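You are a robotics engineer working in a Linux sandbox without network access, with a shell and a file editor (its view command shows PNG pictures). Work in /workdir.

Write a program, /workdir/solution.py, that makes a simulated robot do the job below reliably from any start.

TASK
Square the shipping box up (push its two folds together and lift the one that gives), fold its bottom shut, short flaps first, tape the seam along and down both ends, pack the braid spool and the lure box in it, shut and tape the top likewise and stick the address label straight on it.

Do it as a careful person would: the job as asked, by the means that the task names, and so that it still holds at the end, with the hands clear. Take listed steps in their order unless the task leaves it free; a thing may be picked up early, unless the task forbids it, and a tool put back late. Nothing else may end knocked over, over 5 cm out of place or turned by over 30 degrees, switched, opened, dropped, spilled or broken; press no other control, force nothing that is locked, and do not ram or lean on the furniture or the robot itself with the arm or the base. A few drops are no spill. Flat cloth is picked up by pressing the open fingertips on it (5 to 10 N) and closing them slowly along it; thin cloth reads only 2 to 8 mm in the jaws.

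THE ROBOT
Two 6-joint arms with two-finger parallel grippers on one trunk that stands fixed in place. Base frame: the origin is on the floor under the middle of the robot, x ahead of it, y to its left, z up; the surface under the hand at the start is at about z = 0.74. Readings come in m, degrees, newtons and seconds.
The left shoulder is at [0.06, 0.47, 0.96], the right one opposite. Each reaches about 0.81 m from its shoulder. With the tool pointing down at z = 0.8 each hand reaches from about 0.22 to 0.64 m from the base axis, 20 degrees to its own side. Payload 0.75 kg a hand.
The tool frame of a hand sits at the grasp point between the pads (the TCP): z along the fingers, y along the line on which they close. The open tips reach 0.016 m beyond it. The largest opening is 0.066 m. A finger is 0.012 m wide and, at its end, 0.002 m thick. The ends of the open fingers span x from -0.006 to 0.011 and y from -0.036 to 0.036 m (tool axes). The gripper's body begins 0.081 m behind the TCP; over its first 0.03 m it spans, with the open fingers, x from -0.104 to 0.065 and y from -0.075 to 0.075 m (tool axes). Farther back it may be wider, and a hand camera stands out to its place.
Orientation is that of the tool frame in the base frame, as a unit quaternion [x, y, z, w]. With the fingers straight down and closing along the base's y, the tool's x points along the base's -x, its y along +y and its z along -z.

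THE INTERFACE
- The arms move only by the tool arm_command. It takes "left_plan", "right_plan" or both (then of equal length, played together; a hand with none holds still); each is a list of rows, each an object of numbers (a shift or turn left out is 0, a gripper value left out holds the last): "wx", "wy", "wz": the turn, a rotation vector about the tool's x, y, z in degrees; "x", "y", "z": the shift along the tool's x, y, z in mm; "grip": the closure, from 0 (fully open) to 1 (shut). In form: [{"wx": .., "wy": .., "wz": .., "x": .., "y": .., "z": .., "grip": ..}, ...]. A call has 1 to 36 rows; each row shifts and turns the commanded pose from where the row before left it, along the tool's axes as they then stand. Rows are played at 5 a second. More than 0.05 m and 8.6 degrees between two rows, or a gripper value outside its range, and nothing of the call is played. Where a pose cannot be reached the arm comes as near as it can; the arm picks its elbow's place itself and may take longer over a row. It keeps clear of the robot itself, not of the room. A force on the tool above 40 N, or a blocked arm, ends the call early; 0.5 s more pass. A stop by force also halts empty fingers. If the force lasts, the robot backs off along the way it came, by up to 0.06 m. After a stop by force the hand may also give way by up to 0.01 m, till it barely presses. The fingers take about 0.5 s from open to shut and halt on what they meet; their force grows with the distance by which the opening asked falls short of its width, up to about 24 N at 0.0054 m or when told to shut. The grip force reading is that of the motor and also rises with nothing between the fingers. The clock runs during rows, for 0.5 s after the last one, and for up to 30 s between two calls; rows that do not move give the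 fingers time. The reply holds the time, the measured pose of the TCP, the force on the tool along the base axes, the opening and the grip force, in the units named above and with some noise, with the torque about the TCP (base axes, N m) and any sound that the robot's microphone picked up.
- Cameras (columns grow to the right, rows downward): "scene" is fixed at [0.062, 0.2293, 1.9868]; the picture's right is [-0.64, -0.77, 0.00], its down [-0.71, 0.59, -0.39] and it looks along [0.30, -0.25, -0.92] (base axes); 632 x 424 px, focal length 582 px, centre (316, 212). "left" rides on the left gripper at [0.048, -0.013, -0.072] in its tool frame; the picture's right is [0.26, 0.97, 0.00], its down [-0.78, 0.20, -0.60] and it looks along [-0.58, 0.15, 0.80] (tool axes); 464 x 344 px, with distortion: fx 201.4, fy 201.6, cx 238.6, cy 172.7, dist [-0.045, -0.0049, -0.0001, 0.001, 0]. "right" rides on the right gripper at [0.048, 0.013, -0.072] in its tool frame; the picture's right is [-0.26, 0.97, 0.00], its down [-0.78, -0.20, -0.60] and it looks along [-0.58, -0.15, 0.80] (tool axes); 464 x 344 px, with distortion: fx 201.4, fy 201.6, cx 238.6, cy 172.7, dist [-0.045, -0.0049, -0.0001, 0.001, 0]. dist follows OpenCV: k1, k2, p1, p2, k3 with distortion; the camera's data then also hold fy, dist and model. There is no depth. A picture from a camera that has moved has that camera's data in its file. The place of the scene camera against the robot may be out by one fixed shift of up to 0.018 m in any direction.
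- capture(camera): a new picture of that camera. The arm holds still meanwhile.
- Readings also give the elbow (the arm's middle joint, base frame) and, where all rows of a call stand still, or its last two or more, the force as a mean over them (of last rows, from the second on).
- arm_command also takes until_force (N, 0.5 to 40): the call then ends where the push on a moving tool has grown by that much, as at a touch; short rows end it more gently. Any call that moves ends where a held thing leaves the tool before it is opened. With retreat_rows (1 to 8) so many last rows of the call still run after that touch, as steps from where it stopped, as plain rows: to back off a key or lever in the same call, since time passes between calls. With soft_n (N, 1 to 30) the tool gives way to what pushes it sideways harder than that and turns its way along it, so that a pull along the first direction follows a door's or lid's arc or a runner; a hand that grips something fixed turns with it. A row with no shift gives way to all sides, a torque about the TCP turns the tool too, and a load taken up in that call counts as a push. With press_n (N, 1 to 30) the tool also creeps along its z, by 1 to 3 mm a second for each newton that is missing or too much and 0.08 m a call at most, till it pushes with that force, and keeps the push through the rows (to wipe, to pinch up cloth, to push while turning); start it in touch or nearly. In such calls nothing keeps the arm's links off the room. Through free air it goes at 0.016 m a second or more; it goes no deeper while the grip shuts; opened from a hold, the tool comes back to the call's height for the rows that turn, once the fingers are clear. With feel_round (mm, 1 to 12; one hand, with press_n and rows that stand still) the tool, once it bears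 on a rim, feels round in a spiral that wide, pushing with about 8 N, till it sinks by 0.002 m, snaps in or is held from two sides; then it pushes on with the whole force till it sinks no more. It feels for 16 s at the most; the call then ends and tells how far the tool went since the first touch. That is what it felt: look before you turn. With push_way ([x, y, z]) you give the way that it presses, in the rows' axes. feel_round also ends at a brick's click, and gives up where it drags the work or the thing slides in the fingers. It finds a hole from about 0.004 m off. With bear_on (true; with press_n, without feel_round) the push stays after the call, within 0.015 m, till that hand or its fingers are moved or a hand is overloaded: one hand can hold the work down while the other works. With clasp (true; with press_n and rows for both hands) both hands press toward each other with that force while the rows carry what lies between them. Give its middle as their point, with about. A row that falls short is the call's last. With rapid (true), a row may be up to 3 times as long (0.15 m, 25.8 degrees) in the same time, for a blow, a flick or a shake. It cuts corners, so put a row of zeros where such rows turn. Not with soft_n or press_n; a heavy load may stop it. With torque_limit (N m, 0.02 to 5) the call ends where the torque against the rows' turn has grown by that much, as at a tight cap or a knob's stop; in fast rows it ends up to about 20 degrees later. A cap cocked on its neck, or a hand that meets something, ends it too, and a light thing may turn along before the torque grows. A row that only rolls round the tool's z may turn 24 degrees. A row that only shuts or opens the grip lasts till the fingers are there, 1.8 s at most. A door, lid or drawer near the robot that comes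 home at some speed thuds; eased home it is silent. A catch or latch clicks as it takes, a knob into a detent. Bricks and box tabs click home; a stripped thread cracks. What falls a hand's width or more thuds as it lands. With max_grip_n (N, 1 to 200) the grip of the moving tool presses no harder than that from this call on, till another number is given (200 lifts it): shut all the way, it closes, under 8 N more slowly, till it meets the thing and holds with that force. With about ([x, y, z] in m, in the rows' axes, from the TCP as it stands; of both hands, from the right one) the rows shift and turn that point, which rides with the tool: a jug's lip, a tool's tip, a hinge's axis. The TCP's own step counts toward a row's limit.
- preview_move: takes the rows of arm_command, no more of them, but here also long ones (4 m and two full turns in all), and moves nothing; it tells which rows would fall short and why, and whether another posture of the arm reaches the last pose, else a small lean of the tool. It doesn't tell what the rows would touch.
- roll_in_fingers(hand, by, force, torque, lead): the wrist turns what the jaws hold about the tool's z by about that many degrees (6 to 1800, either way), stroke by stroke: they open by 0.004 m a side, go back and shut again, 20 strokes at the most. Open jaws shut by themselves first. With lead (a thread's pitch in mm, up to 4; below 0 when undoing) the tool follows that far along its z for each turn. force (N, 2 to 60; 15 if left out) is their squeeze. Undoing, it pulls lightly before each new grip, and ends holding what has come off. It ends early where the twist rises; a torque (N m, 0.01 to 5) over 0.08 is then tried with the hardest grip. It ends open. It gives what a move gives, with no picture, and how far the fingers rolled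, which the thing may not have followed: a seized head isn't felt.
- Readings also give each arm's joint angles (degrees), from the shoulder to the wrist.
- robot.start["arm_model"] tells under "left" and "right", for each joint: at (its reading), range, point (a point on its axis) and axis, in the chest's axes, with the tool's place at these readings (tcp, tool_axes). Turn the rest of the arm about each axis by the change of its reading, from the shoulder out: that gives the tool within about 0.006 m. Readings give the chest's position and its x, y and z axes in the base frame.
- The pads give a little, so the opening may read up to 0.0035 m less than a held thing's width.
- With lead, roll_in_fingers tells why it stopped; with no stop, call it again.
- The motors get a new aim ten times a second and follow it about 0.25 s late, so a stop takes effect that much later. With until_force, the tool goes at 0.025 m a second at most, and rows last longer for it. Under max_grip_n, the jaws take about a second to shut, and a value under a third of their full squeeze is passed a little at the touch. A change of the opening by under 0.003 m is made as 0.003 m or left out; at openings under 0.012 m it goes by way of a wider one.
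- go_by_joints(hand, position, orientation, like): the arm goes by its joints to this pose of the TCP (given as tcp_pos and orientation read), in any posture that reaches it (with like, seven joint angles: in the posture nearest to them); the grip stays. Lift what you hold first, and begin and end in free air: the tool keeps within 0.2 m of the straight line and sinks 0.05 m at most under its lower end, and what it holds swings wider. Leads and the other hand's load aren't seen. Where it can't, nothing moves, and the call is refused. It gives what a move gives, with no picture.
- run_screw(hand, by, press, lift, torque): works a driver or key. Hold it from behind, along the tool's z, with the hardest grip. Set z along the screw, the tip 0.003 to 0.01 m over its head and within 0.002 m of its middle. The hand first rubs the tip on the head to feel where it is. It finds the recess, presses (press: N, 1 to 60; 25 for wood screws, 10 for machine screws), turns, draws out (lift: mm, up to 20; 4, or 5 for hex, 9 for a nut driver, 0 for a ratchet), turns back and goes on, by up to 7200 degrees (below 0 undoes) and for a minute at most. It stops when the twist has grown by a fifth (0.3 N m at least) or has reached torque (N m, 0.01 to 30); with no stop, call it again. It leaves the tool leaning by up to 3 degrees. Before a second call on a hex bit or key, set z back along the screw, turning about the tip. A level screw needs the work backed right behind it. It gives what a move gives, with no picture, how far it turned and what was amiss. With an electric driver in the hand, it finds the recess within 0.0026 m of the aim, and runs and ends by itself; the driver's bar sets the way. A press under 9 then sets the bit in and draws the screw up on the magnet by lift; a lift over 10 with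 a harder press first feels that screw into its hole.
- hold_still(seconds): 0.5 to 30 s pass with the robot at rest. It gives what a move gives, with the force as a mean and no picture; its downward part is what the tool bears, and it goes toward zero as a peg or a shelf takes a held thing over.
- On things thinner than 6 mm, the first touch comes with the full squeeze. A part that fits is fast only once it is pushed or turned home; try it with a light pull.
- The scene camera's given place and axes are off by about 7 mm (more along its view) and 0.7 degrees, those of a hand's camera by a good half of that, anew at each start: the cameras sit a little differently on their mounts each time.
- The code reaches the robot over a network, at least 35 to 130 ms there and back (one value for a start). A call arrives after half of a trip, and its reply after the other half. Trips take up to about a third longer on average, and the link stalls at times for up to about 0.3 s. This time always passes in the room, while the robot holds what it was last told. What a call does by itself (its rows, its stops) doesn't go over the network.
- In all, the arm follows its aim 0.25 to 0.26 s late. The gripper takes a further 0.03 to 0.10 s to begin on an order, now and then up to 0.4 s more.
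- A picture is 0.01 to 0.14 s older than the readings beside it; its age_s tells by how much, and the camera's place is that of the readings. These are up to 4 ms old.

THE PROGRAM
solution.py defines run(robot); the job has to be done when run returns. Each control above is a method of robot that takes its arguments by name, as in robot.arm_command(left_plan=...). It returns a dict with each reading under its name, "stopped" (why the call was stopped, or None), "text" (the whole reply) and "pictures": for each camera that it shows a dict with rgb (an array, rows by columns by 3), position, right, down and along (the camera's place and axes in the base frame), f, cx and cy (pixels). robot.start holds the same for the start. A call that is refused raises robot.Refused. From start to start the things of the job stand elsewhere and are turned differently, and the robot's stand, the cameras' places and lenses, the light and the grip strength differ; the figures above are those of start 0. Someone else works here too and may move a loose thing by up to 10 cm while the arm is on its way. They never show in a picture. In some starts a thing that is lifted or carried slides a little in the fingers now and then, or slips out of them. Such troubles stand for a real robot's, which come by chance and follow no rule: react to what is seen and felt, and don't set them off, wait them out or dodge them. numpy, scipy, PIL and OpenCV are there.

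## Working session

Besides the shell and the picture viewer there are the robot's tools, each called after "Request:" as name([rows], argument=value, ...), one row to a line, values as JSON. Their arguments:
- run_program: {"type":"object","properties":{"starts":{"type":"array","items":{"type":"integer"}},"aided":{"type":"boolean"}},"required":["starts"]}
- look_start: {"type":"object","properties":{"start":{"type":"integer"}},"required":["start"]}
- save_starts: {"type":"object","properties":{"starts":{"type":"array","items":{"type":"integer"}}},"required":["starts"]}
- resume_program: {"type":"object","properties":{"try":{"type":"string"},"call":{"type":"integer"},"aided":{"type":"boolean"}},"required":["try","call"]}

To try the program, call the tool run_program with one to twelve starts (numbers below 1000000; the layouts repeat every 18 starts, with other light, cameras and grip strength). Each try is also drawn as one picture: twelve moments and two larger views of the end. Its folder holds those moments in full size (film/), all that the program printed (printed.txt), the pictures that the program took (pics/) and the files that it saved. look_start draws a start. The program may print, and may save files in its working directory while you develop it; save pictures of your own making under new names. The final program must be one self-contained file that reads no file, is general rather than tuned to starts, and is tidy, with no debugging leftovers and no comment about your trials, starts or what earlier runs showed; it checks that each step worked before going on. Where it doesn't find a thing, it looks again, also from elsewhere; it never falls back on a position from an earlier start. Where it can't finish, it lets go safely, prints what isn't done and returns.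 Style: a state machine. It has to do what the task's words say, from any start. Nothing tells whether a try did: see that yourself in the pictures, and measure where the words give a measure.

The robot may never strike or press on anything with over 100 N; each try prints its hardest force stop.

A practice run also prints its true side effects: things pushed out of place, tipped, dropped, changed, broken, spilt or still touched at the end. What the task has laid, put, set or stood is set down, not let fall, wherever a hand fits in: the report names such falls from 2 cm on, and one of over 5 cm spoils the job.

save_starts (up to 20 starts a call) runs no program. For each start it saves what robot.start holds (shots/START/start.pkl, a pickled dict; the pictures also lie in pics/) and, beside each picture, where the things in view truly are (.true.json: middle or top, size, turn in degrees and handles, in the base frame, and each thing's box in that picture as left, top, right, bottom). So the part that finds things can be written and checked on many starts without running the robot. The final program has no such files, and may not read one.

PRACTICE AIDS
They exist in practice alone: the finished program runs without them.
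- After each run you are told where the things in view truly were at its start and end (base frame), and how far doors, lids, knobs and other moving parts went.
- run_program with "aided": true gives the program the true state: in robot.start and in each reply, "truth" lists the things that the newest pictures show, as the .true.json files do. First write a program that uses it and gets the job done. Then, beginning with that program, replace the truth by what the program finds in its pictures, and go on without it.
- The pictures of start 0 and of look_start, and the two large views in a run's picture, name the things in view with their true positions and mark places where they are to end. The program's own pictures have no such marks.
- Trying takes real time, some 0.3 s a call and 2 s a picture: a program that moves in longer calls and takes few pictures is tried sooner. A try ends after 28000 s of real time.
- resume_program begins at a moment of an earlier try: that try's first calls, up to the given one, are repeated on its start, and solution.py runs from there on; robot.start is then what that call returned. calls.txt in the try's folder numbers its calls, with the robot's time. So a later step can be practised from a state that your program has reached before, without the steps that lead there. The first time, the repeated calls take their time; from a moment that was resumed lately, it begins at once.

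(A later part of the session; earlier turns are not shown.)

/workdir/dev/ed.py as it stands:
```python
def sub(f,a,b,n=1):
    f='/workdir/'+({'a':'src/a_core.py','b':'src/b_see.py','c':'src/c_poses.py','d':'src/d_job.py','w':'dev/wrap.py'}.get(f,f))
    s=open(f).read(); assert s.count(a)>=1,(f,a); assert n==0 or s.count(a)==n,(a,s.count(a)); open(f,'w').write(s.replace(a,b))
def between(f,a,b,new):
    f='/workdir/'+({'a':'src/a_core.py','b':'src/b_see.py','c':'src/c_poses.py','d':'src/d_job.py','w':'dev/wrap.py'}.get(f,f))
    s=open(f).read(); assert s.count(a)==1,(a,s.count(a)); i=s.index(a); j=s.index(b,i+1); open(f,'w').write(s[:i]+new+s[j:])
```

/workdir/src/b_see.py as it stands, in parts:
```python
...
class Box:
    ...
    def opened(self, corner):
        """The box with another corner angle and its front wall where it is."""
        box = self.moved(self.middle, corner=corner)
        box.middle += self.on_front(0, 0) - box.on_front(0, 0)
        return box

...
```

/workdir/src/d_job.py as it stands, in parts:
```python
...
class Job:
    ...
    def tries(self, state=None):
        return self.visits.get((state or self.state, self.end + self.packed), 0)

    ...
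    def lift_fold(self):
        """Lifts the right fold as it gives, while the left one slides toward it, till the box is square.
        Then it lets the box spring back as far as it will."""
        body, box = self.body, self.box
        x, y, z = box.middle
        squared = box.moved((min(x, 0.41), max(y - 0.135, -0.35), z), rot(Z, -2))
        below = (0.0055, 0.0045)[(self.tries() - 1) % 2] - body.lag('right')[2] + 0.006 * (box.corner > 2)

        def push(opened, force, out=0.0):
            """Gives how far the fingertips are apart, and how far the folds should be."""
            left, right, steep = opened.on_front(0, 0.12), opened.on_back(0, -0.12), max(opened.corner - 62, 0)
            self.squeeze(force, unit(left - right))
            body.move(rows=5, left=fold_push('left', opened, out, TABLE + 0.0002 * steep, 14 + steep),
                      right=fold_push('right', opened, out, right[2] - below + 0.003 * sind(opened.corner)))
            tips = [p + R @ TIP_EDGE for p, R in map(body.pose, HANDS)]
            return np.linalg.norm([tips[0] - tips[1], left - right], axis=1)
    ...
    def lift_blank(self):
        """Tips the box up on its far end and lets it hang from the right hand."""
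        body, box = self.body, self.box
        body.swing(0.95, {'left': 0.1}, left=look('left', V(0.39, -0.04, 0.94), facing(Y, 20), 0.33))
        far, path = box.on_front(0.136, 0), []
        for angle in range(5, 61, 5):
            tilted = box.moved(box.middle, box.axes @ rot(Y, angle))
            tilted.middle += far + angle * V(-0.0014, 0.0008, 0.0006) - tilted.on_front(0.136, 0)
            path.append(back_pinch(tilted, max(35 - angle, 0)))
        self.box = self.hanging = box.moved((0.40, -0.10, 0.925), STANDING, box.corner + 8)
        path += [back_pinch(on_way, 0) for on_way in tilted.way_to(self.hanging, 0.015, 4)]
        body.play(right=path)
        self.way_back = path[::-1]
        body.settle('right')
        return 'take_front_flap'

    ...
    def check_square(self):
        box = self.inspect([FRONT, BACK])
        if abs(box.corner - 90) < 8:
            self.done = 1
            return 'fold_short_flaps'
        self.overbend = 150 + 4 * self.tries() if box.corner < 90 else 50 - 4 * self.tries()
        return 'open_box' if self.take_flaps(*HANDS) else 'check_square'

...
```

```bash
cd /workdir && cat src/c_poses.py
```

```text
# ------------------------------------------------------------------------ poses at the work

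PARK = {'left': (V(0.30, 0.42, 1.05), DOWN), 'right': (V(0.30, -0.52, 1.08), DOWN)}
CAMERA_AT = {'left': V(0.048, -0.013, -0.072), 'right': V(0.048, 0.013, -0.072)}
CAMERA_ALONG = {'left': V(-0.58, 0.15, 0.80), 'right': V(-0.58, -0.15, 0.80)}
TIP_EDGE = V(0.008, 0, 0.016)
PUSH_ROOM = np.array([(x, side * y, 0) for side in (1, -1) for half, y in ((0.136, 0.205), (0.055, 0.245))
                      for x in np.linspace(-half, half, 7)])
TRUNK = blocks([slab(-0.2, 0.19, -0.3, 0.3, 0, 0.838)])


def look(hand, target, R, distance, above=14):
    """The pose with the tool axes R whose camera sees the target so many degrees above its middle."""
    along = CAMERA_ALONG[hand]
    return target - R @ (unit(rot(np.cross(Z, along), -above) @ along) * distance + CAMERA_AT[hand]), R


def blank_hold(hand, box, aside, z):
    """Shut fingers on the flat box; the left ones so far aside, toward their arm."""
    if hand == 'left':
        return at(box.on_front(-0.035, aside, z), box.axes @ lean(V(-0.4, 1, 0), 35, rot(Z, -68) @ DOWN))
    return at(box.on_back(-0.02, -0.06, z), box.axes @ lean(V(0, -1, 0), 15, rot(Z, 68) @ DOWN))


def fold_push(hand, box, out=0.0, z=TABLE, leaning=14):
    """Both open fingertips at a height, so far outside a fold of the lying box."""
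    side, fold = (1, box.on_front(0, 0.12)) if hand == 'left' else (-1, box.on_back(0, -0.12))
    way = side * box.axes[:, 1]
    return at(V(*fold[:2], z) + out * way, facing(-way, -leaning), TIP_EDGE)


def push_place(box, solids):
    """The flat box at the nearest place where it and the hands at its folds have room."""
    def footprint(one):
        return one.middle + PUSH_ROOM @ one.axes.T

    def room(goal):
        free = min(clearance(footprint(goal), solids), farthest + 0.012 - footprint(goal)[:, 0].max(), 0.012)
        limits = min(margin('left', fold_push('left', goal)), 2)
        return 1000 * free + 3 * limits - 60 * np.linalg.norm(footprint(goal) - footprint(box), axis=1).max()
    farthest = max(0.6, footprint(box)[:, 0].max())
    return max((box.moved((x, box.middle[1] + aside, box.middle[2]), rot(Z, yaw)) for x in np.linspace(0.4, 0.48, 9)
                for aside in np.linspace(-0.1, 0.1, 41) for yaw in range(-8, 9, 4)), key=room)


def back_pinch(box, splay, radius=0.073):
    out = box.axes @ V(-cosd(splay), 0, sind(splay))
    return box.on_back(-0.051, 0.08, 0.002) + radius * out, frame_x(-out, -box.axes[:, 1])


def front_pinch(box, splay, radius=0.062):
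    out = box.axes @ V(-cosd(splay), 0, -sind(splay))
    return box.on_front(-0.051, -0.08, -0.002) + radius * out, frame_x(-out, -box.axes[:, 1])


def clear_splay(box):
    """How far the left hand leans out on the front flap to clear the right one on the back flap."""
    return max(60 - 0.85 * box.corner, 14)


def flap_pinch(hand, box, splay):
    """A hand on its long flap of the standing box."""
    return front_pinch(box, splay, 0.068) if hand == 'left' else back_pinch(box, splay, 0.068)


def back_brace(rim, z):
    """The half-open right hand astride the back flap: one fingertip outside its foot, one on the far short flap."""
    m, S = rim
    return at(m + S @ V(0.06, -0.071 - 0.1 * z, z), lean(S[:, 0], 5, frame_x(-Z, -S[:, 0])))


def short_push(rim, end, inward, z, leaning):
    m, S = rim
    out = S[:, 0] * end
    R = lean(-S[:, 1], 5, lean(out, leaning, rot(Z, -35 if end > 0 else 25) @ frame_y(-Z, -S[:, 0])))
    return at(m + out * (0.12 - inward) + Z * z, R)


def short_sweep(rim, end):
    """Shut fingers fold a short flap in, and on down into the box so that it stays level."""
    path = []
    for fold in range(-25, 126, 6):
        radius = 0.058 - max(fold, 0) * 0.00002
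        path.append(short_push(rim, end, radius * sind(fold) - 0.004 * max(0, cosd(fold)),
                               radius * cosd(fold) - 0.002, 19 + 6 * max(0, 1 - fold / 90)))
    return path + chain(path[-1], [short_push(rim, end, 0.034, -0.052, 10), short_push(rim, end, 0.014, -0.06, 6)], 0.005)


def long_push(rim, side, fold, z=0.0):
    """Shut fingers on the outside of a long flap: the left hand's on the front one (side 1)."""
    m, S = rim
    out = S[:, 1] * side
    if side > 0:
        R = lean(out, 26, lean(-S[:, 0], 28, frame_x(-Z, 0.6 * out - S[:, 0])))
    else:
        R = lean(out, 38 - 0.3 * min(0, fold) + 0.1 * max(fold, 0), lean(S[:, 0], 18, frame_x(-Z, out)))
    return at(m - 0.052 * S[:, 0] + out * (0.086 - 0.062 * sind(fold) + 0.004 * max(0, cosd(fold)))
              + Z * (0.003 + 0.062 * cosd(fold) + z), R)


def facing(toward, leaning):
    """Tool axes with the wrist and its camera leaning toward a level direction."""
    return lean(toward, leaning, frame_x(-Z, toward))


def wrist_toward(point, toward, leaning):
    return at(point, facing(toward, leaning))


def straddle(rim, across, z):
    """The open left hand with a fingertip on each long flap."""
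    m, S = rim
    return wrist_toward(m + S @ V(0.01, across, z), rot(Z, -28) @ -S[:, 0], 45)


def side_hold(rim, z):
    """The left hand on the front flap, clear of the seam."""
    m, S = rim
    return wrist_toward(m + S @ V(-0.03, 0.058, z), rot(Z, 18) @ S[:, 1], 42)


def clasp(hand, key, gap=0.0):
    """Open fingertips on a long wall. The key gives the point between the hands, the box's yaw, its turn
    about the line between the hands, and each hand's slant. Only tips that stand nearly square grip the card."""
    across = rot(Z, key[3]) @ Y
    out, roll, slant = (across, -12, key[5]) if hand == 'left' else (-across, 30, key[6])
    up = rot(across, key[4] + roll) @ Z
    point = key[:3] + out * (0.087 + gap) + (0.006 * out + 0.02 * Z * (hand == 'left')) * abs(sind(slant))
    return at(point, frame_x(-out * cosd(slant) - up * sind(slant), up))


def end_look(hand, rim):
    """A hand's camera looks at its end of the box."""
    m, S = rim
    if hand == 'left':
        return look(hand, m + S @ V(-0.12, 0, -0.02), facing(S @ unit(V(-1, 0.3, 0)), 25), 0.24, 20)
    return look(hand, m + S @ V(0.12, 0, -0.02), facing(S @ unit(V(1, -0.5, 0)), 22), 0.2, 25)


def nudge(rim, across, z):
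    """The open left hand with both fingertips before the front wall."""
    m, S = rim
    return at(m + S @ V(0, across, z), lean(unit(V(-0.4, 1, 0)), 28, frame_x(-Z, S[:, 1])))


def label_pinch(point, along, pitch, slant):
    """The fingers above and below the label's end, which runs on `along` and downward by `pitch`."""
    return at(point, frame_y(along * cosd(pitch) - Z * sind(pitch), -Z) @ rot(Y, -slant))


def label_look(rim):
    m, S = rim
    return look('right', m + 0.03 * S[:, 1], facing(S @ unit(V(0.5, -1, 0)), 0), 0.24, 14)


def dab(point, S):
    return wrist_toward(point, S @ unit(V(0.5, -1, 0)), 12)


def item_grip(place, offset, turned, leaning, tilt):
    """The left hand on an item, so far from its middle; it leans so much more than it must, and tilts to one side."""
    toward = rot(Z, turned) @ place[1][:, 0]
    return at(place[0] - offset * toward + 0.015 * Z, rot(toward, tilt) @ facing(toward, 25 + leaning))


def roomiest(place, offset, symmetry, solids, enough):
    """The angles of the grip on an item that has the most room, to the blocks and to the arm's limits."""
    def room(angles):
        pose = item_grip(place, offset, *angles)
        free = 1000 * min(clearance(hand_points(pose) + up * Z, solids) for up in (0, 0.025, 0.05))
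        limits = min(margin('left', pose), margin('left', shifted(pose, 0.15 * Z)))
        return min(free, 2 * limits, enough) + 0.1 * min(free, 25) + 0.05 * limits - 0.025 * (angles[1] ** 2 + angles[2] ** 2)
    return max(itertools.product(range(0, 360, symmetry), (0, 7, 14), range(-21, 22, 7)), key=room)


def gun_axes(S, tilt):
    """The gun's axes over the seam, nose down, tilted so far toward the seam's near end."""
    return rot(S[:, 1], -tilt) @ np.column_stack([-Z, S[:, 0], -S[:, 1]])


def gun_tool(G, pitch):
    return frame_y(G @ V(cosd(pitch), 0, -sind(pitch)), -G[:, 1])


def gun_grip(gun, raised, tip=V(0.004, 0, -0.018)):
    """Upright fingers on the handle of the gun, which is raised so many degrees about its nose."""
    p, G = gun
    return at(p + G @ (NOSE + rot(Y, raised) @ (tip - NOSE)), gun_tool(G, 90))


def grippable(gun):
    """The gun's pose, turned a little where the wrist's last joint would not reach it."""
    p, G = gun
    off = wrap(heading(G[:, 0]) - heading(p - SHOULDER['right']))
    return p, rot(Z, math.copysign(max(abs(off), 10), off + 2) - off) @ G
```

```bash
cd /workdir && cat src/a_core.py
```

```text
"""Squares a flat shipping box, tapes its bottom, packs it, tapes its top and labels it.

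The program first calibrates both arms and all cameras on the flat box. From then on it works in
one true frame, finds things by fitting their outlines in the pictures, and runs a state machine
in which every state checks its result before it names the next one.
"""
import itertools
import math
from collections import namedtuple

import cv2
import numpy as np
from scipy.spatial.transform import Rotation

# ---------------------------------------------------------------------------------- geometry

X, Y, Z = np.eye(3)
TABLE = 0.74
HANDS = ('left', 'right')


class Trouble(Exception):
    """A step cannot be carried out."""


def V(*values):
    return np.array(values, float)


def unit(v):
    return np.asarray(v, float) / np.linalg.norm(v)


def sind(degrees):
    return math.sin(math.radians(degrees))


def cosd(degrees):
    return math.cos(math.radians(degrees))


def heading(v):
    return math.degrees(math.atan2(v[1], v[0]))


def wrap(degrees, period=360):
    return (degrees + period / 2) % period - period / 2


def turn(vector):
    """The rotation matrix of a rotation vector in degrees."""
    return cv2.Rodrigues(np.radians(np.asarray(vector, float)))[0]


def rot(axis, degrees):
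    return turn(unit(axis) * degrees)


def turn_of(R):
    return np.degrees(Rotation.from_matrix(R).as_rotvec())


def frame_y(z, y):
    """Axes with the given z, and y as near to the given one as that allows."""
    z = unit(z)
    y = unit(y - z * (y @ z))
    return np.column_stack([np.cross(y, z), y, z])


def frame_x(z, x):
    """Axes with the given z, and x as near to the given one as that allows."""
    z = unit(z)
    x = unit(x - z * (x @ z))
    return np.column_stack([x, np.cross(z, x), z])


DOWN = frame_y(-Z, Y)
TIP = V(0, 0, 0.016)


def lean(toward, degrees, R=DOWN):
    """The tool axes R with the wrist leaning toward a level direction."""
    return rot(np.cross(Z, toward), degrees) @ R


def at(point, R, offset=TIP):
    """The tool pose that puts the fingertips (or another point of the tool) on a point."""
    return point - R @ offset, R


def shifted(pose, by):
    return pose[0] + by, pose[1]


def backed(pose, by):
    return shifted(pose, -by * pose[1][:, 2])


def blend(a, b, part):
    return a[0] + (b[0] - a[0]) * part, a[1] @ turn(turn_of(a[1].T @ b[1]) * part)


def steps_between(a, b, shift, angle):
    return max(1, math.ceil(np.linalg.norm(b[0] - a[0]) / shift),
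               math.ceil(np.linalg.norm(turn_of(a[1].T @ b[1])) / angle))


def line(a, b, n):
    return [blend(a, b, k / n) for k in range(1, n + 1)]


def chain(start, poses, shift=0.03, angle=6.0):
    path = []
    for pose in poses:
        path += line(start, pose, steps_between(start, pose, shift, angle))
        start = pose
    return path


# -------------------------------------------------------------------------------- kinematics

SHOULDER = {'left': V(0.06, 0.47, 0.96), 'right': V(0.06, -0.47, 0.96)}
READING_SIGN = {'left': V(-1, 1, 1, -1, 1, -1), 'right': np.ones(6)}
UPPER_ARM, FOREARM, HAND, ELBOW_KINK, REACH = 0.3059, 0.300, 0.1998, 11.31, 0.598
LOW, HIGH = V(-175, -104, 2, -175, -105, -175), V(175, 70, 178, 175, 126, 175)


def fk(hand, q):
    """The TCP, the tool's axes, the elbow and the wrist at the joint angles q."""
    waist = turn(Z * q[0])
    elbow = SHOULDER[hand] + waist @ turn(Y * (q[1] + ELBOW_KINK)) @ Z * UPPER_ARM
    fore = waist @ turn(Y * (q[1] + q[2]))
    wrist = elbow + fore @ Z * FOREARM
    R = fore @ turn(Z * q[3]) @ turn(Y * q[4]) @ turn(Z * q[5])
    return wrist + R @ Z * HAND, R, elbow, wrist


def stretch(hand, pose):
    return np.linalg.norm(pose[0] - HAND * pose[1][:, 2] - SHOULDER[hand])


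def within_reach(hand, pose):
    """The pose, drawn level toward the shoulder till the arm reaches it."""
    inward = unit((SHOULDER[hand] - pose[0] + HAND * pose[1][:, 2]) * V(1, 1, 0))
    ways = [shifted(pose, by * inward) for by in np.arange(0, 0.15, 0.005)]
    return next((way for way in ways if stretch(hand, way) < REACH), ways[-1])


def ik(hand, pose, near=None):
    """The joint angles that come nearest to a pose; of the two wrists, the one like `near`."""
    w = pose[0] - HAND * pose[1][:, 2] - SHOULDER[hand]
    d = np.clip(np.linalg.norm(w), 0.06, UPPER_ARM + FOREARM - 0.001)
    bend = 180 - math.degrees(math.acos((UPPER_ARM ** 2 + FOREARM ** 2 - d * d) / (2 * UPPER_ARM * FOREARM)))
    raised = math.degrees(math.atan2(math.hypot(w[0], w[1]), w[2])
                          - math.acos((UPPER_ARM ** 2 + d * d - FOREARM ** 2) / (2 * UPPER_ARM * d)))
    M = (turn(Z * heading(w)) @ turn(Y * (raised + bend))).T @ pose[1]
    roll, pitch = heading(M[:, 2]), math.degrees(math.acos(np.clip(M[2, 2], -1, 1)))
    twist = heading((-M[2, 0], M[2, 1]))
    arm = [heading(w), raised - ELBOW_KINK, bend + ELBOW_KINK]
    both = V(*arm, roll, pitch, twist), V(*arm, wrap(roll + 180), -pitch, wrap(twist + 180))
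    return both[0] if near is None else min(both, key=lambda q: np.abs(q - near).sum())


def margin(hand, pose):
    """Roughly how many degrees are left to the nearest limit of the arm at this pose."""
    q = ik(hand, pose)
    return min(np.min(q - LOW), np.min(HIGH - q), (REACH - stretch(hand, pose)) * 300)


def jacobian(hand, q):
    p, R, elbow, wrist = fk(hand, q)
    waist = turn(Z * q[0])
    fore = waist @ turn(Y * (q[1] + q[2]))
    axes = np.array([Z, waist @ Y, waist @ Y, fore @ Z, fore @ turn(Z * q[3]) @ Y, R @ Z])
    points = np.array([SHOULDER[hand], SHOULDER[hand], elbow, wrist, wrist, wrist])
    return np.vstack([np.cross(axes, p - points).T, axes.T])


def slab(x0, x1, y0, y1, z0, z1):
    """A block as its middle, axes and half sizes."""
    return V(x0 + x1, y0 + y1, z0 + z1) / 2, np.eye(3), V(x1 - x0, y1 - y0, z1 - z0) / 2


def rod(a, b, radius):
    along = unit(b - a)
    return (a + b) / 2, frame_y(along, X if abs(along[0]) < 0.9 else Y), V(radius, radius, np.linalg.norm(b - a) / 2)


def blocks(slabs, p=np.zeros(3), R=np.eye(3)):
    """Blocks given in the frame (p, R), as three arrays in the outer frame."""
    middles, axes, halves = (np.array(column) for column in zip(*slabs))
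    return p + middles @ R.T, R @ axes, halves


def joined(*groups):
    return tuple(np.concatenate(column) for column in zip(*groups))


def finger_slabs(opening):
    slabs = [slab(-0.03, 0.03, -0.08, 0.08, -0.11, -0.078)]
    for side, (z0, z1, thick, wide) in itertools.product((1, -1), (
            (-0.01, 0.019, 0.009, 0.012), (-0.035, -0.01, 0.018, 0.02), (-0.08, -0.035, 0.04, 0.027))):
        slabs.append(slab(-wide, wide, *sorted((side * (opening / 2 - 0.003), side * (opening / 2 + thick))), z0, z1))
    return slabs


BODY_SLABS = [slab(0.03, 0.075, -0.035, 0.035, -0.11, -0.065), slab(-0.115, -0.03, -0.035, 0.035, -0.155, -0.1),
              slab(-0.045, 0.045, -0.045, 0.045, -0.23, -0.11)]
HAND_POINTS = np.array([(x, side * y, z) for side in (1, -1) for x, y, z in (
    (0, 0.036, 0.016), (0, 0.046, -0.012), (0, 0.066, -0.05), (0, 0.075, -0.09), (0.065, 0.025, -0.065),
    (0.065, 0.025, -0.11), (-0.11, 0.025, -0.105), (-0.11, 0.025, -0.15), (0, 0.04, -0.2))])


def hand_points(pose):
    return pose[0] + HAND_POINTS @ pose[1].T


def clearance(points, solids):
    """How far some points stay from some blocks."""
    middles, axes, halves = solids
    return (np.abs((points - middles[:, None]) @ axes) - halves[:, None]).max(2).min()


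# ------------------------------------------------------------------------------------ motion

STIFFNESS = V(43, 265, 227, 78, 37, 10.4)       # N m per radian of each joint
FRICTION_LAG = V(0.3, 0.55, 0.5, 0.3, 0.15, 0.3)  # degrees by which each joint trails its aim
MOST_LOAD = V(7, 0.5, 0.5, 7, 3, 0)
WRENCH_STEP = V(1, 1, 2, 0.25, 0.25, 0.25)


class Arm:
    """Turns the true poses that are wanted of one arm into the poses to command.

    The command leads the wanted pose by the arm's calibration, its sag, its friction, and the
    give of its soft joints under the force that the hand is to exert.
    """

    def __init__(self, hand):
        self.hand = hand
        self.zero, self.base = np.zeros(6), np.zeros(3)
        self.way, self.bias, self.load, self.load_goal, self.wrench, self.wrench_goal = np.zeros((6, 6))
        self.q = self.want = self.command = None

    def unload(self):
        self.bias, self.load, self.load_goal, self.wrench, self.wrench_goal = np.zeros((5, 6))

    def true_pose(self, q):
        p, R = fk(self.hand, q)[:2]
        return p + self.base, R

    def joints(self, pose, near=None):
        return ik(self.hand, shifted(pose, -self.base), near)

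    def sag(self, q):
        p, _, elbow, wrist = fk(self.hand, q)
        out = turn(Z * q[0]) @ X
        upper, fore, tool = (elbow - SHOULDER[self.hand]) @ out, (wrist - elbow) @ out, (p - wrist) @ out
        return V(0, 0.4 - 3.2 * upper - 3.0 * fore - 1.3 * tool, -0.55, 0, -0.17 - 2.3 * tool, 0)

    def aim(self, pose):
        q = self.joints(pose, self.q)
        self.way = np.clip(self.way + (q - self.q) / 0.3, -1, 1)
        self.load = self.load + np.clip(self.load_goal - self.load, -0.7, 0.7)
        self.wrench = self.wrench + np.clip(self.wrench_goal - self.wrench, -WRENCH_STEP, WRENCH_STEP)
        give = np.degrees(jacobian(self.hand, q).T @ self.wrench / STIFFNESS)
        motor = q - self.zero + give + self.sag(q) + FRICTION_LAG * self.way + self.bias + self.load
        motor = np.clip(motor, np.maximum(LOW + 1.5, V(-180, -180, ELBOW_KINK + 9, -180, -180, -180)), HIGH - 1.5)
        self.q, self.want, self.command = q, pose, fk(self.hand, motor)[:2]
        return self.command


class Blocked(Trouble):
    """A move was cut short."""


class Body:
    """The two arms, moved along paths of true poses."""

    def __init__(self, robot):
        self.robot, self.last, self.rips = robot, robot.start, 0
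        self.arms = {hand: Arm(hand) for hand in HANDS}
        for hand, arm in self.arms.items():
            arm.q, arm.want = self.joints(hand), self.pose(hand)
            arm.command = arm.want

    def call(self, name, **arguments):
        reply = getattr(self.robot, name)(**arguments)
        if 'left_tcp_pos' in reply:
            self.last = reply
        self.rips += sum(row.count(' rip') for row in reply['text'].split('\n') if row.startswith('heard'))
        return reply

    def read_pose(self, hand):
        return np.array(self.last[hand + '_tcp_pos']), Rotation.from_quat(self.last[hand + '_orientation']).as_matrix()

    def read_joints(self, hand):
        rough = np.delete(self.last[hand + '_joint angles'], 2) * READING_SIGN[hand]
        q = ik(hand, self.read_pose(hand), rough)
        return q if abs(q[4]) > 5 else rough

    def joints(self, hand):
        return self.read_joints(hand) + self.arms[hand].zero

    def pose(self, hand):
        return self.arms[hand].true_pose(self.joints(hand))

    def want(self, hand):
        return self.arms[hand].want

    def lag(self, hand):
        """Where the hand is, from where it is wanted."""
        return self.pose(hand)[0] - self.want(hand)[0]

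    def opening(self, hand):
        return self.last[hand + '_gripper_width']

    def outline(self, seen_by):
        """Blocks round all of the robot that can hide things from a camera."""
        groups = []
        for hand in HANDS:
            _, _, elbow, wrist = fk(hand, self.joints(hand))
            own = hand == seen_by
            groups.append(blocks(finger_slabs(self.opening(hand)) + BODY_SLABS * (not own), *self.pose(hand)))
            groups.append(blocks([rod(SHOULDER[hand], elbow, 0.045), rod(elbow, wrist, 0.04)]))
        return joined(*groups)

    def reset(self, hand, pose=None):
        """Goes through free air to a pose by the joints, which also renews the commanded pose."""
        arm = self.arms[hand]
        pose = pose or self.pose(hand)
        arm.unload()
        arm.q = arm.joints(pose)
        p, R = arm.aim(pose)
        self.call('go_by_joints', hand=hand, position=p.tolist(), orientation=Rotation.from_matrix(R).as_quat().tolist(),
                  like=np.insert(arm.q * READING_SIGN[hand], 2, 0).tolist())

    def play(self, grip=None, max_grip_n=None, **paths):
        """Plays a path for one or both hands; `grip` gives a hand one closure, or one for each pose."""
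        n = max(map(len, paths.values()))
        rows = {hand: [] for hand in paths}
        for i in range(n):
            legs = {hand: (self.want(hand), path[min(i, len(path) - 1)]) for hand, path in paths.items()}
            parts = max(steps_between(*leg, 0.034, 6.2) for leg in legs.values())
            for part in range(1, parts + 1):
                aims = {hand: (self.arms[hand].command, self.arms[hand].aim(blend(*leg, part / parts)))
                        for hand, leg in legs.items()}
                count = max(steps_between(*pair, 0.048, 8.4) for pair in aims.values())
                for hand, pair in aims.items():
                    poses = [pair[0]] + line(*pair, count)
                    for (p0, R0), (p1, R1) in zip(poses, poses[1:]):
                        values = np.r_[R0.T @ (p1 - p0) * 1000, turn_of(R0.T @ R1)].tolist()
                        row = dict(zip(('x', 'y', 'z', 'wx', 'wy', 'wz'), values))
                        if grip and hand in grip:
                            row['grip'] = float(np.broadcast_to(grip[hand], n)[i])
                        rows[hand].append(row)
        extra = {'max_grip_n': max_grip_n} if max_grip_n else {}
        for first in range(0, max(map(len, rows.values())), 36):
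            reply = self.call('arm_command', **{hand + '_plan': plan[first:first + 36] for hand, plan in rows.items()}, **extra)
            if reply['stopped'] or 'out of reach' in reply['text']:
                for hand in paths:
                    arm = self.arms[hand]
                    arm.q, arm.want, arm.command = self.joints(hand), self.pose(hand), self.read_pose(hand)
                    arm.unload()
                raise Blocked(reply['stopped'] or 'a pose was out of reach')

    def move(self, step=0.03, rows=1, grip=None, max_grip_n=None, **goals):
        """Takes one or both hands straight to their goals."""
        for hand in grip or {}:
            goals.setdefault(hand, self.want(hand))
        n = max(rows, *(steps_between(self.want(hand), goal, step, 6.0) for hand, goal in goals.items()))
        self.play(grip, max_grip_n, **{hand: line(self.want(hand), goal, n) for hand, goal in goals.items()})

    def shift(self, step=0.03, **shifts):
        self.move(step, **{hand: shifted(self.want(hand), by) for hand, by in shifts.items()})

    def grip(self, force=None, **closures):
        self.move(rows=6 if force else 4, grip=closures, max_grip_n=force)

    def joint_path(self, hand, goal, floor):
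        """A path that is straight in the joints, raised where the hand would sink below the floor."""
        arm = self.arms[hand]
        q0, q1 = arm.q, arm.joints(goal)
        n = math.ceil(np.linalg.norm(q1 - q0) / 6) + 1
        path = [arm.true_pose(q0 + (q1 - q0) * k / n) for k in range(n + 1)]
        points = np.array([hand_points(pose) for pose in path])
        lowest = points[..., 2].min(1)
        ramps = [lowest[end] + 2 * np.linalg.norm((points - points[end])[..., :2], axis=2).max(1) for end in (0, -1)]
        floors = np.minimum(floor, np.minimum(*ramps))
        return [shifted(pose, Z * lift) for pose, lift in zip(path, np.maximum(floors - lowest, 0))][1:]

    def swing(self, floor=1.0, grip=None, **goals):
        """Takes one or both hands through free air to their goals, whatever turn that needs."""
        self.play(grip, **{hand: self.joint_path(hand, goal, floor) for hand, goal in goals.items()})

    def settle(self, *hands, within=0.0015):
        """Takes out what is left between the wanted and the measured poses, in free air."""
        for _ in range(2):
            off = [hand for hand in hands if np.linalg.norm(self.lag(hand)) > within]
            for hand in off:
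                arm = self.arms[hand]
                error = np.clip(arm.q - self.joints(hand), -1.0, 1.0)
                error *= np.abs(error) > 0.08
                arm.way = np.where(error != 0, np.sign(error), arm.way)
                arm.bias = np.clip(arm.bias + 0.5 * error, -1.0, 1.0)
            if off:
                self.play(**{hand: [self.want(hand)] * 2 for hand in off})

    def track(self, every=3, **paths):
        """Plays paths against a side load, which it learns on the way from the joints' give."""
        for first in range(0, max(map(len, paths.values())), every):
            self.play(**{hand: path[first:first + every] or path[-1:] for hand, path in paths.items()})
            for hand in paths:
                arm = self.arms[hand]
                arm.load_goal = np.clip(arm.load + 0.9 * (arm.q - self.joints(hand)), -MOST_LOAD, MOST_LOAD)

    def exert(self, hand, *forces):
        """From the next move on the hand exerts these forces, each given with its offset from the TCP."""
        self.arms[hand].wrench_goal = sum((np.r_[f, np.cross(offset, f)] for f, offset in forces), np.zeros(6))

    def press(self, hand, force):
        self.exert(hand, (force, np.zeros(3)))

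    def relax(self, *hands):
        for hand in hands:
            self.arms[hand].load_goal, self.arms[hand].wrench_goal = np.zeros((2, 6))

    def wait(self, seconds):
        self.call('hold_still', seconds=seconds)
```

```bash
cd /workdir && python3 - <<'E'
import sys; sys.path.insert(0,'dev')
from ed import *
sub('d','''        x, y, z = box.middle
        squared =''','''        (x, y, z), corner = box.middle, box.corner
        squared =''')
sub('d',"max(opened.corner - 62, 0)","max(corner - 62, 0)")
sub('d',"self.overbend = 150 + 4 * self.tries() if box.corner < 90 else 50 - 4 * self.tries()","self.overbend = 144 + 4 * self.tries() if box.corner < 90 else 44 - 4 * self.tries()")
sub('d',"STANDING, box.corner + 8)","STANDING, box.corner + 11)")
E
python3 dev/mk.py stop=fold_short_flaps; cat dev/mk.py | head -70; cat dev/S; cat dev/P2
```

```text
import sys,glob,pickle
# mk.py [final] [stop=state[:end]] [from=try:start:state[:end[:nth]]] [as=state]
src=''.join(open(f).read() for f in sorted(glob.glob('/workdir/src/[a-z]_*.py')))
A=dict((a.split('=')+[''])[:2] for a in sys.argv[1:])
if 'final' not in A:
    st=(A.get('stop','')+':0').split(':'); res=None
    if 'from' in A:
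        t,s,state,*more=A['from'].split(':'); d=glob.glob(f'/workdir/runs/{int(t):03d}_start{s}')[0]; H=pickle.load(open(d+'/hist.pkl','rb'))
        ns=[n for n,(k,p) in H.items() if k==state and pickle.loads(p)[2]['end']==int((more+[0])[0])]; n=ns[int(more[1]) if len(more)>1 else 0]
        res=(n,H[n][1],A.get('as')); print(d.split('/')[-1],n)
    src+=open('/workdir/dev/wrap.py').read()+f'\nSTOP={(st[0],int(st[1]))!r}\nRESUME={res!r}\n'
    if 'x' in A: src+=open('/workdir/dev/'+A['x']).read()
compile(src,'s','exec'); open('/workdir/solution.py','w').write(src)
#!/usr/bin/env python3
# S try : one summary per start
import sys,glob,re,itertools
for d in sorted(glob.glob(f'/workdir/runs/{int(sys.argv[1]):03d}_start*'),key=lambda d:int(d.split('start')[1])):
    if len(sys.argv)>2 and d.split('start')[1] not in sys.argv[2:]: continue
    L=open(d+'/log.txt').read().split('\n'); out=[]; n=''
    for l in L:
        if l.startswith('#'): n=l.split()[0]
        if l.startswith('=='): w=l.split(); out.append(''.join(x[:2].title() for x in w[1].split('_'))+w[6])
        m=re.search(r'SING. -?\d+|LIM. -([3-9]|\d\d)',l)
        if m: out.append('('+m[0].replace(' ','')+')')
        if '!!' in l:
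            if 'heard' in l:
                h=set(re.findall(r'[a-z]+',l.split('heard')[1]))-{'rip','snap'}
                if h: out.append('('+n+','.join(h)+')')
            if 'None' not in l or 'reach' in l: out.append('('+n+l[7:75]+')')
        if 'TAPE' in l: out.append('(T'+','.join(l.split()[2:])[:-3]+')')
        if 'TROUBLE' in l: out.append('('+l.strip()[:60]+')')
    print(d.split('start')[1]+':',' '.join(k for k,_ in itertools.groupby(out)),n,'|',open(d+'/printed.txt').read().strip()[-200:].replace('\n',' '))
#!/bin/bash
# P2 try start fromstate nlines
f=$(ls -d /workdir/runs/$(printf %03d $1)_start$2)/log.txt
awk "/^== $3/{f=1} f" $f | grep -v "cap \|fit \|thing" | sed 's/ [-0-9?]* [-0-9?]* [-0-9?]* [-0-9?]*\]/]/; s/w6[0-9.]* g[01]//g; s/ t[0-9]* |/|/; s/ up 0.00//; s/\[[-0? ]*\]//; s/ end 0 at call.*//' | cut -c1-160 | head -${4:-40}
```

Request:
run_program(starts=[0,1,2,3,4,5,6,8,9,11,13,16], aided=true)

```text
start 0: the program ran to its end; ended at 488 s after 271 calls; force stops 0; side effects: none; picture: runs/109_start0/film.png
truly, at the start (base frame, m): shipping box middle [0.4, -0.09, 0.742], turned -90.0 degrees; braid spool middle [0.358, 0.067, 0.76], turned -87.0 degrees; shipping box inside top [0.355, -0.09, 0.828], turned -90.0 degrees; lure box middle [0.29, 0.14, 0.757], turned -87.0 degrees; address label middle [0.52, 0.14, 0.815], turned -90.0 degrees; shipping box front bottom flap middle [0.306, -0.09, 0.742], turned to 0.0 degrees (shut 90.0, open 0.0); shipping box left bottom flap middle [0.31, -0.055, 0.749], turned to 0.0 degrees (shut 90.0, open 0.0); shipping box back bottom flap middle [0.306, -0.26, 0.752], turned to 0.0 degrees (shut 90.0, open 0.0); shipping box left wall middle [0.4, -0.055, 0.749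], turned to 2.0 degrees (shut 90.0, open 0.0); shipping box back wall middle [0.4, -0.26, 0.752], turned to 178.0 degrees (shut 90.0, open 0.0); shipping box front top flap middle [0.494, -0.09, 0.742], turned to 0.0 degrees (shut 90.0, open 0.0); shipping box left top flap middle [0.49, -0.055, 0.749], turned to 0.0 degrees (shut 90.0, open 0.0); shipping box back top flap middle [0.494, -0.26, 0.752], turned to 0.0 degrees (shut 90.0, open 0.0); label feeder middle [0.546, 0.14, 0.777], turned -90.0 degrees; red tape gun middle [0.414, -0.491, 0.769], turned 10.0 degrees; leaflet middle [0.734, -0.175, 0.873], turned -90.0 degrees
truly, at the end (base frame, m): braid spool middle [0.357, 0.075, 0.76], turned -91.0 degrees; shipping box inside top [0.443, -0.083, 0.828], turned -90.0 degrees; lure box middle [0.29, 0.14, 0.757], turned -87.0 degrees; address label middle [0.519, 0.141, 0.815], turned -91.0 degrees; black crank grip middle [0.43, 0.485, 0.766], turned -90.0 degrees; red tape gun middle [0.414, -0.491, 0.769], turned 10.0 degrees; flanged drag sleeve middle [0.43, 0.57, 0.759], turned -90.0 degrees; gold cap nut middle [0.5, 0.5, 0.757], turned -90.0 degrees; black drag washer middle [0.5, 0.57, 0.759], turned -90.0 degrees; parts board middle [0.505, 0.585, 0.751], turned -90.0 degrees; crank arm middle [0.573, 0.51, 0.772], turned 180.0 degrees; shipping box back bottom flap middle [0.395, -0.253, 0.752], turned to 0.0 degrees (shut 90.0, open 0.0)
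truly, parts that move: shipping box front bottom flap turns from 90 (shut) to 0 (open) degrees: 0 at the start, 0 to 0.1 on the way, 0 at the end; shipping box left bottom flap turns from 90 (shut) to 0 (open) degrees: 0 at the start, 0 to 0.3 on the way, 0.2 at the end; shipping box back bottom flap turns from 90 (shut) to 0 (open) degrees: 0 at the start, 0 to 0 on the way, 0 at the end; shipping box left wall turns from 90 (shut) to 0 (open) degrees: 2 at the start, 2 to 2 on the way, 2 at the end; shipping box back wall turns from 90 (shut) to 0 (open) degrees: 178 at the start, 178 to 178 on the way, 178 at the end; shipping box front top flap turns from 90 (shut) to 0 (open) degrees: 0 at the start, 0 to 0 on the way, 0 at the end; shipping box left top flap turns from 90 (shut) to 0 (open) degrees: 0 at the start, 0 to 0.1 on the way, 0.1 at the end; shipping box back top flap turns from 90 (shut) to 0 (open) degrees: 0 at the start, -0.1 to 0 on the way, -0.1 at the end
Trouble in check_open: the box is not seen
Not done: square the box up, fold the bottom shut, tape the bottom, pack the box, fold the top shut, tape the top, stick the label on

start 1: the program ran to its end; ended at 386 s after 180 calls; force stops 0; side effects: none; picture: runs/109_start1/film.png
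truly, at the start (base frame, m): shipping box middle [0.384, -0.011, 0.742], turned -107.0 degrees; braid spool middle [0.436, 0.177, 0.76], turned -137.0 degrees; lure box middle [0.342, 0.328, 0.757], turned 112.0 degrees; address label middle [0.551, 0.245, 0.815], turned -115.0 degrees; shipping box front bottom flap middle [0.294, 0.016, 0.742], turned to 0.0 degrees (shut 90.0, open 0.0); shipping box back bottom flap middle [0.245, -0.147, 0.752], turned to 0.0 degrees (shut 90.0, open 0.0); shipping box left bottom flap middle [0.307, 0.049, 0.749], turned to 0.0 degrees (shut 90.0, open 0.0); shipping box back wall middle [0.335, -0.174, 0.752], turned to 178.0 degrees (shut 90.0, open 0.0); shipping box left wall middle [0.394, 0.023, 0.749], turned to 2.0 degrees (shut 90.0, open 0.0); shipping box front top flap middle [0.474, -0.037, 0.742], turned to 0.0 degrees (shut 90.0, open 0.0); shipping box back top flap middle [0.425, -0.2, 0.752], turned to 0.0 degrees (shut 90.0, open 0.0); shipping box left top flap middle [0.48, -0.003, 0.749], turned to 0.0 degrees (shut 90.0, open 0.0); label feeder middle [0.575, 0.234, 0.777], turned -115.0 degrees; black crank grip middle [0.43, 0.585, 0.766], turned -90.0 degrees; gold cap nut middle [0.5, 0.6, 0.757], turned -90.0 degrees; red tape gun middle [0.45, -0.395, 0.769], turned 24.0 degrees
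truly, at the end (base frame, m): shipping box middle [0.432, -0.106, 0.742], turned -83.0 degrees; braid spool middle [0.436, 0.182, 0.768], turned 161.0 degrees; shipping box inside top [0.388, -0.112, 0.828], turned -83.0 degrees; lure box middle [0.342, 0.328, 0.757], turned 112.0 degrees; address label middle [0.551, 0.245, 0.815], turned -115.0 degrees; black crank grip middle [0.43, 0.585, 0.766], turned -90.0 degrees; shipping box back bottom flap middle [0.358, -0.267, 0.823], turned to 1.4 degrees (shut 90.0, open 0.0); shipping box right bottom flap middle [0.368, -0.312, 0.781], turned to -0.0 degrees (shut 90.0, open 0.0); red tape gun middle [0.452, -0.402, 0.769], turned 21.0 degrees; shipping box back wall middle [0.451, -0.255, 0.824], turned to 152.4 degrees (shut 90.0, open 0.0); gold cap nut middle [0.5, 0.6, 0.757], turned -90.0 degrees; flanged drag sleeve middle [0.43, 0.67, 0.759], turned -90.0 degrees; label feeder middle [0.575, 0.234, 0.777], turned -115.0 degrees; crank arm middle [0.573, 0.61, 0.772], turned -180.0 degrees; shipping box back top flap middle [0.544, -0.243, 0.825], turned to -0.8 degrees (shut 90.0, open 0.0)
truly, parts that move: shipping box front bottom flap turns from 90 (shut) to 0 (open) degrees: 0 at the start, 0 to 1.4 on the way, 1.2 at the end; shipping box back bottom flap turns from 90 (shut) to 0 (open) degrees: 0 at the start, 0 to 1.4 on the way, 1.4 at the end; shipping box left bottom flap turns from 90 (shut) to 0 (open) degrees: 0 at the start, 0 to 0 on the way, 0 at the end; shipping box back wall turns from 90 (shut) to 0 (open) degrees: 178 at the start, 88.4 to 178 on the way, 152.4 at the end; shipping box left wall turns from 90 (shut) to 0 (open) degrees: 2 at the start, 2 to 91.6 on the way, 27.6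 at the end; shipping box front top flap turns from 90 (shut) to 0 (open) degrees: 0 at the start, 0 to 0.2 on the way, 0.2 at the end; shipping box back top flap turns from 90 (shut) to 0 (open) degrees: 0 at the start, -0.8 to 0 on the way, -0.8 at the end; shipping box left top flap turns from 90 (shut) to 0 (open) degrees: 0 at the start, 0 to 0 on the way, 0 at the end
Not done: square the box up, fold the bottom shut, tape the bottom, pack the box, fold the top shut, tape the top, stick the label on

start 2: the program ran to its end; ended at 295 s after 132 calls; force stops 0; side effects: none; picture: runs/109_start2/film.png
truly, at the start (base frame, m): shipping box middle [0.4, -0.09, 0.742], turned -90.0 degrees; braid spool middle [0.418, 0.152, 0.76], turned -67.0 degrees; shipping box inside top [0.355, -0.09, 0.828], turned -90.0 degrees; lure box middle [0.254, 0.204, 0.757], turned 94.0 degrees; address label middle [0.52, 0.14, 0.815], turned -90.0 degrees; shipping box left bottom flap middle [0.31, -0.055, 0.749], turned to 0.0 degrees (shut 90.0, open 0.0); shipping box front bottom flap middle [0.306, -0.09, 0.742], turned to 0.0 degrees (shut 90.0, open 0.0); shipping box left wall middle [0.4, -0.055, 0.749], turned to 2.0 degrees (shut 90.0, open 0.0); label feeder middle [0.546, 0.14, 0.777], turned -90.0 degrees; shipping box back bottom flap middle [0.306, -0.26, 0.752], turned to 0.0 degrees (shut 90.0, open 0.0); shipping box left top flap middle [0.49, -0.055, 0.749], turned to 0.0 degrees (shut 90.0, open 0.0); shipping box back wall middle [0.4, -0.26, 0.752], turned to 178.0 degrees (shut 90.0, open 0.0); shipping box front top flap middle [0.494, -0.09, 0.742], turned to 0.0 degrees (shut 90.0, open 0.0); black crank grip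 middle [0.43, 0.485, 0.766], turned -90.0 degrees; shipping box back top flap middle [0.494, -0.26, 0.752], turned to 0.0 degrees (shut 90.0, open 0.0); gold cap nut middle [0.5, 0.5, 0.757], turned -90.0 degrees
truly, at the end (base frame, m): shipping box middle [0.432, -0.044, 0.876], turned 142.0 degrees; braid spool middle [0.418, 0.152, 0.76], turned -67.0 degrees; shipping box inside top [0.378, -0.112, 0.921], turned 142.0 degrees; lure box middle [0.254, 0.204, 0.757], turned 94.0 degrees; address label middle [0.52, 0.14, 0.815], turned -90.0 degrees; shipping box right bottom flap middle [0.283, -0.038, 0.966], turned to 0.0 degrees (shut 90.0, open 0.0); shipping box front bottom flap middle [0.432, -0.044, 0.97], turned to -0.8 degrees (shut 90.0, open 0.0); shipping box back bottom flap middle [0.326, -0.183, 0.97], turned to -1.0 degrees (shut 90.0, open 0.0); shipping box right wall middle [0.283, -0.038, 0.876], turned to 90.8 degrees (shut 90.0, open 0.0); shipping box left bottom flap middle [0.475, -0.189, 0.966], turned to 0.0 degrees (shut 90.0, open 0.0); shipping box back wall middle [0.327, -0.182, 0.876], turned to 89.2 degrees (shut 90.0, open 0.0); shipping box left wall middle [0.475, -0.189, 0.876], turned to 90.8 degrees (shut 90.0, open 0.0); shipping box right top flap middle [0.284, -0.038, 0.787], turned to 0.7 degrees (shut 90.0, open 0.0); shipping box front top flap middle [0.431, -0.045, 0.783], turned to 1.2 degrees (shut 90.0, open 0.0); shipping box back top flap middle [0.326, -0.183, 0.783], turned to -0.8 degrees (shut 90.0, open 0.0); label feeder middle [0.546, 0.14, 0.777], turned -90.0 degrees
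truly, parts that move: shipping box left bottom flap turns from 90 (shut) to 0 (open) degrees: 0 at the start, 0 to 0 on the way, 0 at the end; shipping box front bottom flap turns from 90 (shut) to 0 (open) degrees: 0 at the start, -11.2 to 0.6 on the way, -0.8 at the end; shipping box left wall turns from 90 (shut) to 0 (open) degrees: 2 at the start, 2 to 135 on the way, 90.8 at the end; shipping box back bottom flap turns from 90 (shut) to 0 (open) degrees: 0 at the start, -10.5 to 0 on the way, -1 at the end; shipping box left top flap turns from 90 (shut) to 0 (open) degrees: 0 at the start, -1 to 0 on the way, -1 at the end; shipping box back wall turns from 90 (shut) to 0 (open) degrees: 178 at the start, 45 to 178 on the way, 89.2 at the end; shipping box front top flap turns from 90 (shut) to 0 (open) degrees: 0 at the start, 0 to 2.5 on the way, 1.2 at the end; shipping box back top flap turns from 90 (shut) to 0 (open) degrees: 0 at the start, -2 to 0 on the way, -0.8 at the end
Not done: fold the bottom shut, tape the bottom, pack the box, fold the top shut, tape the top, stick the label on

start 3: the program ran to its end; ended at 290 s after 131 calls; force stops 0; side effects: none; picture: runs/109_start3/film.png
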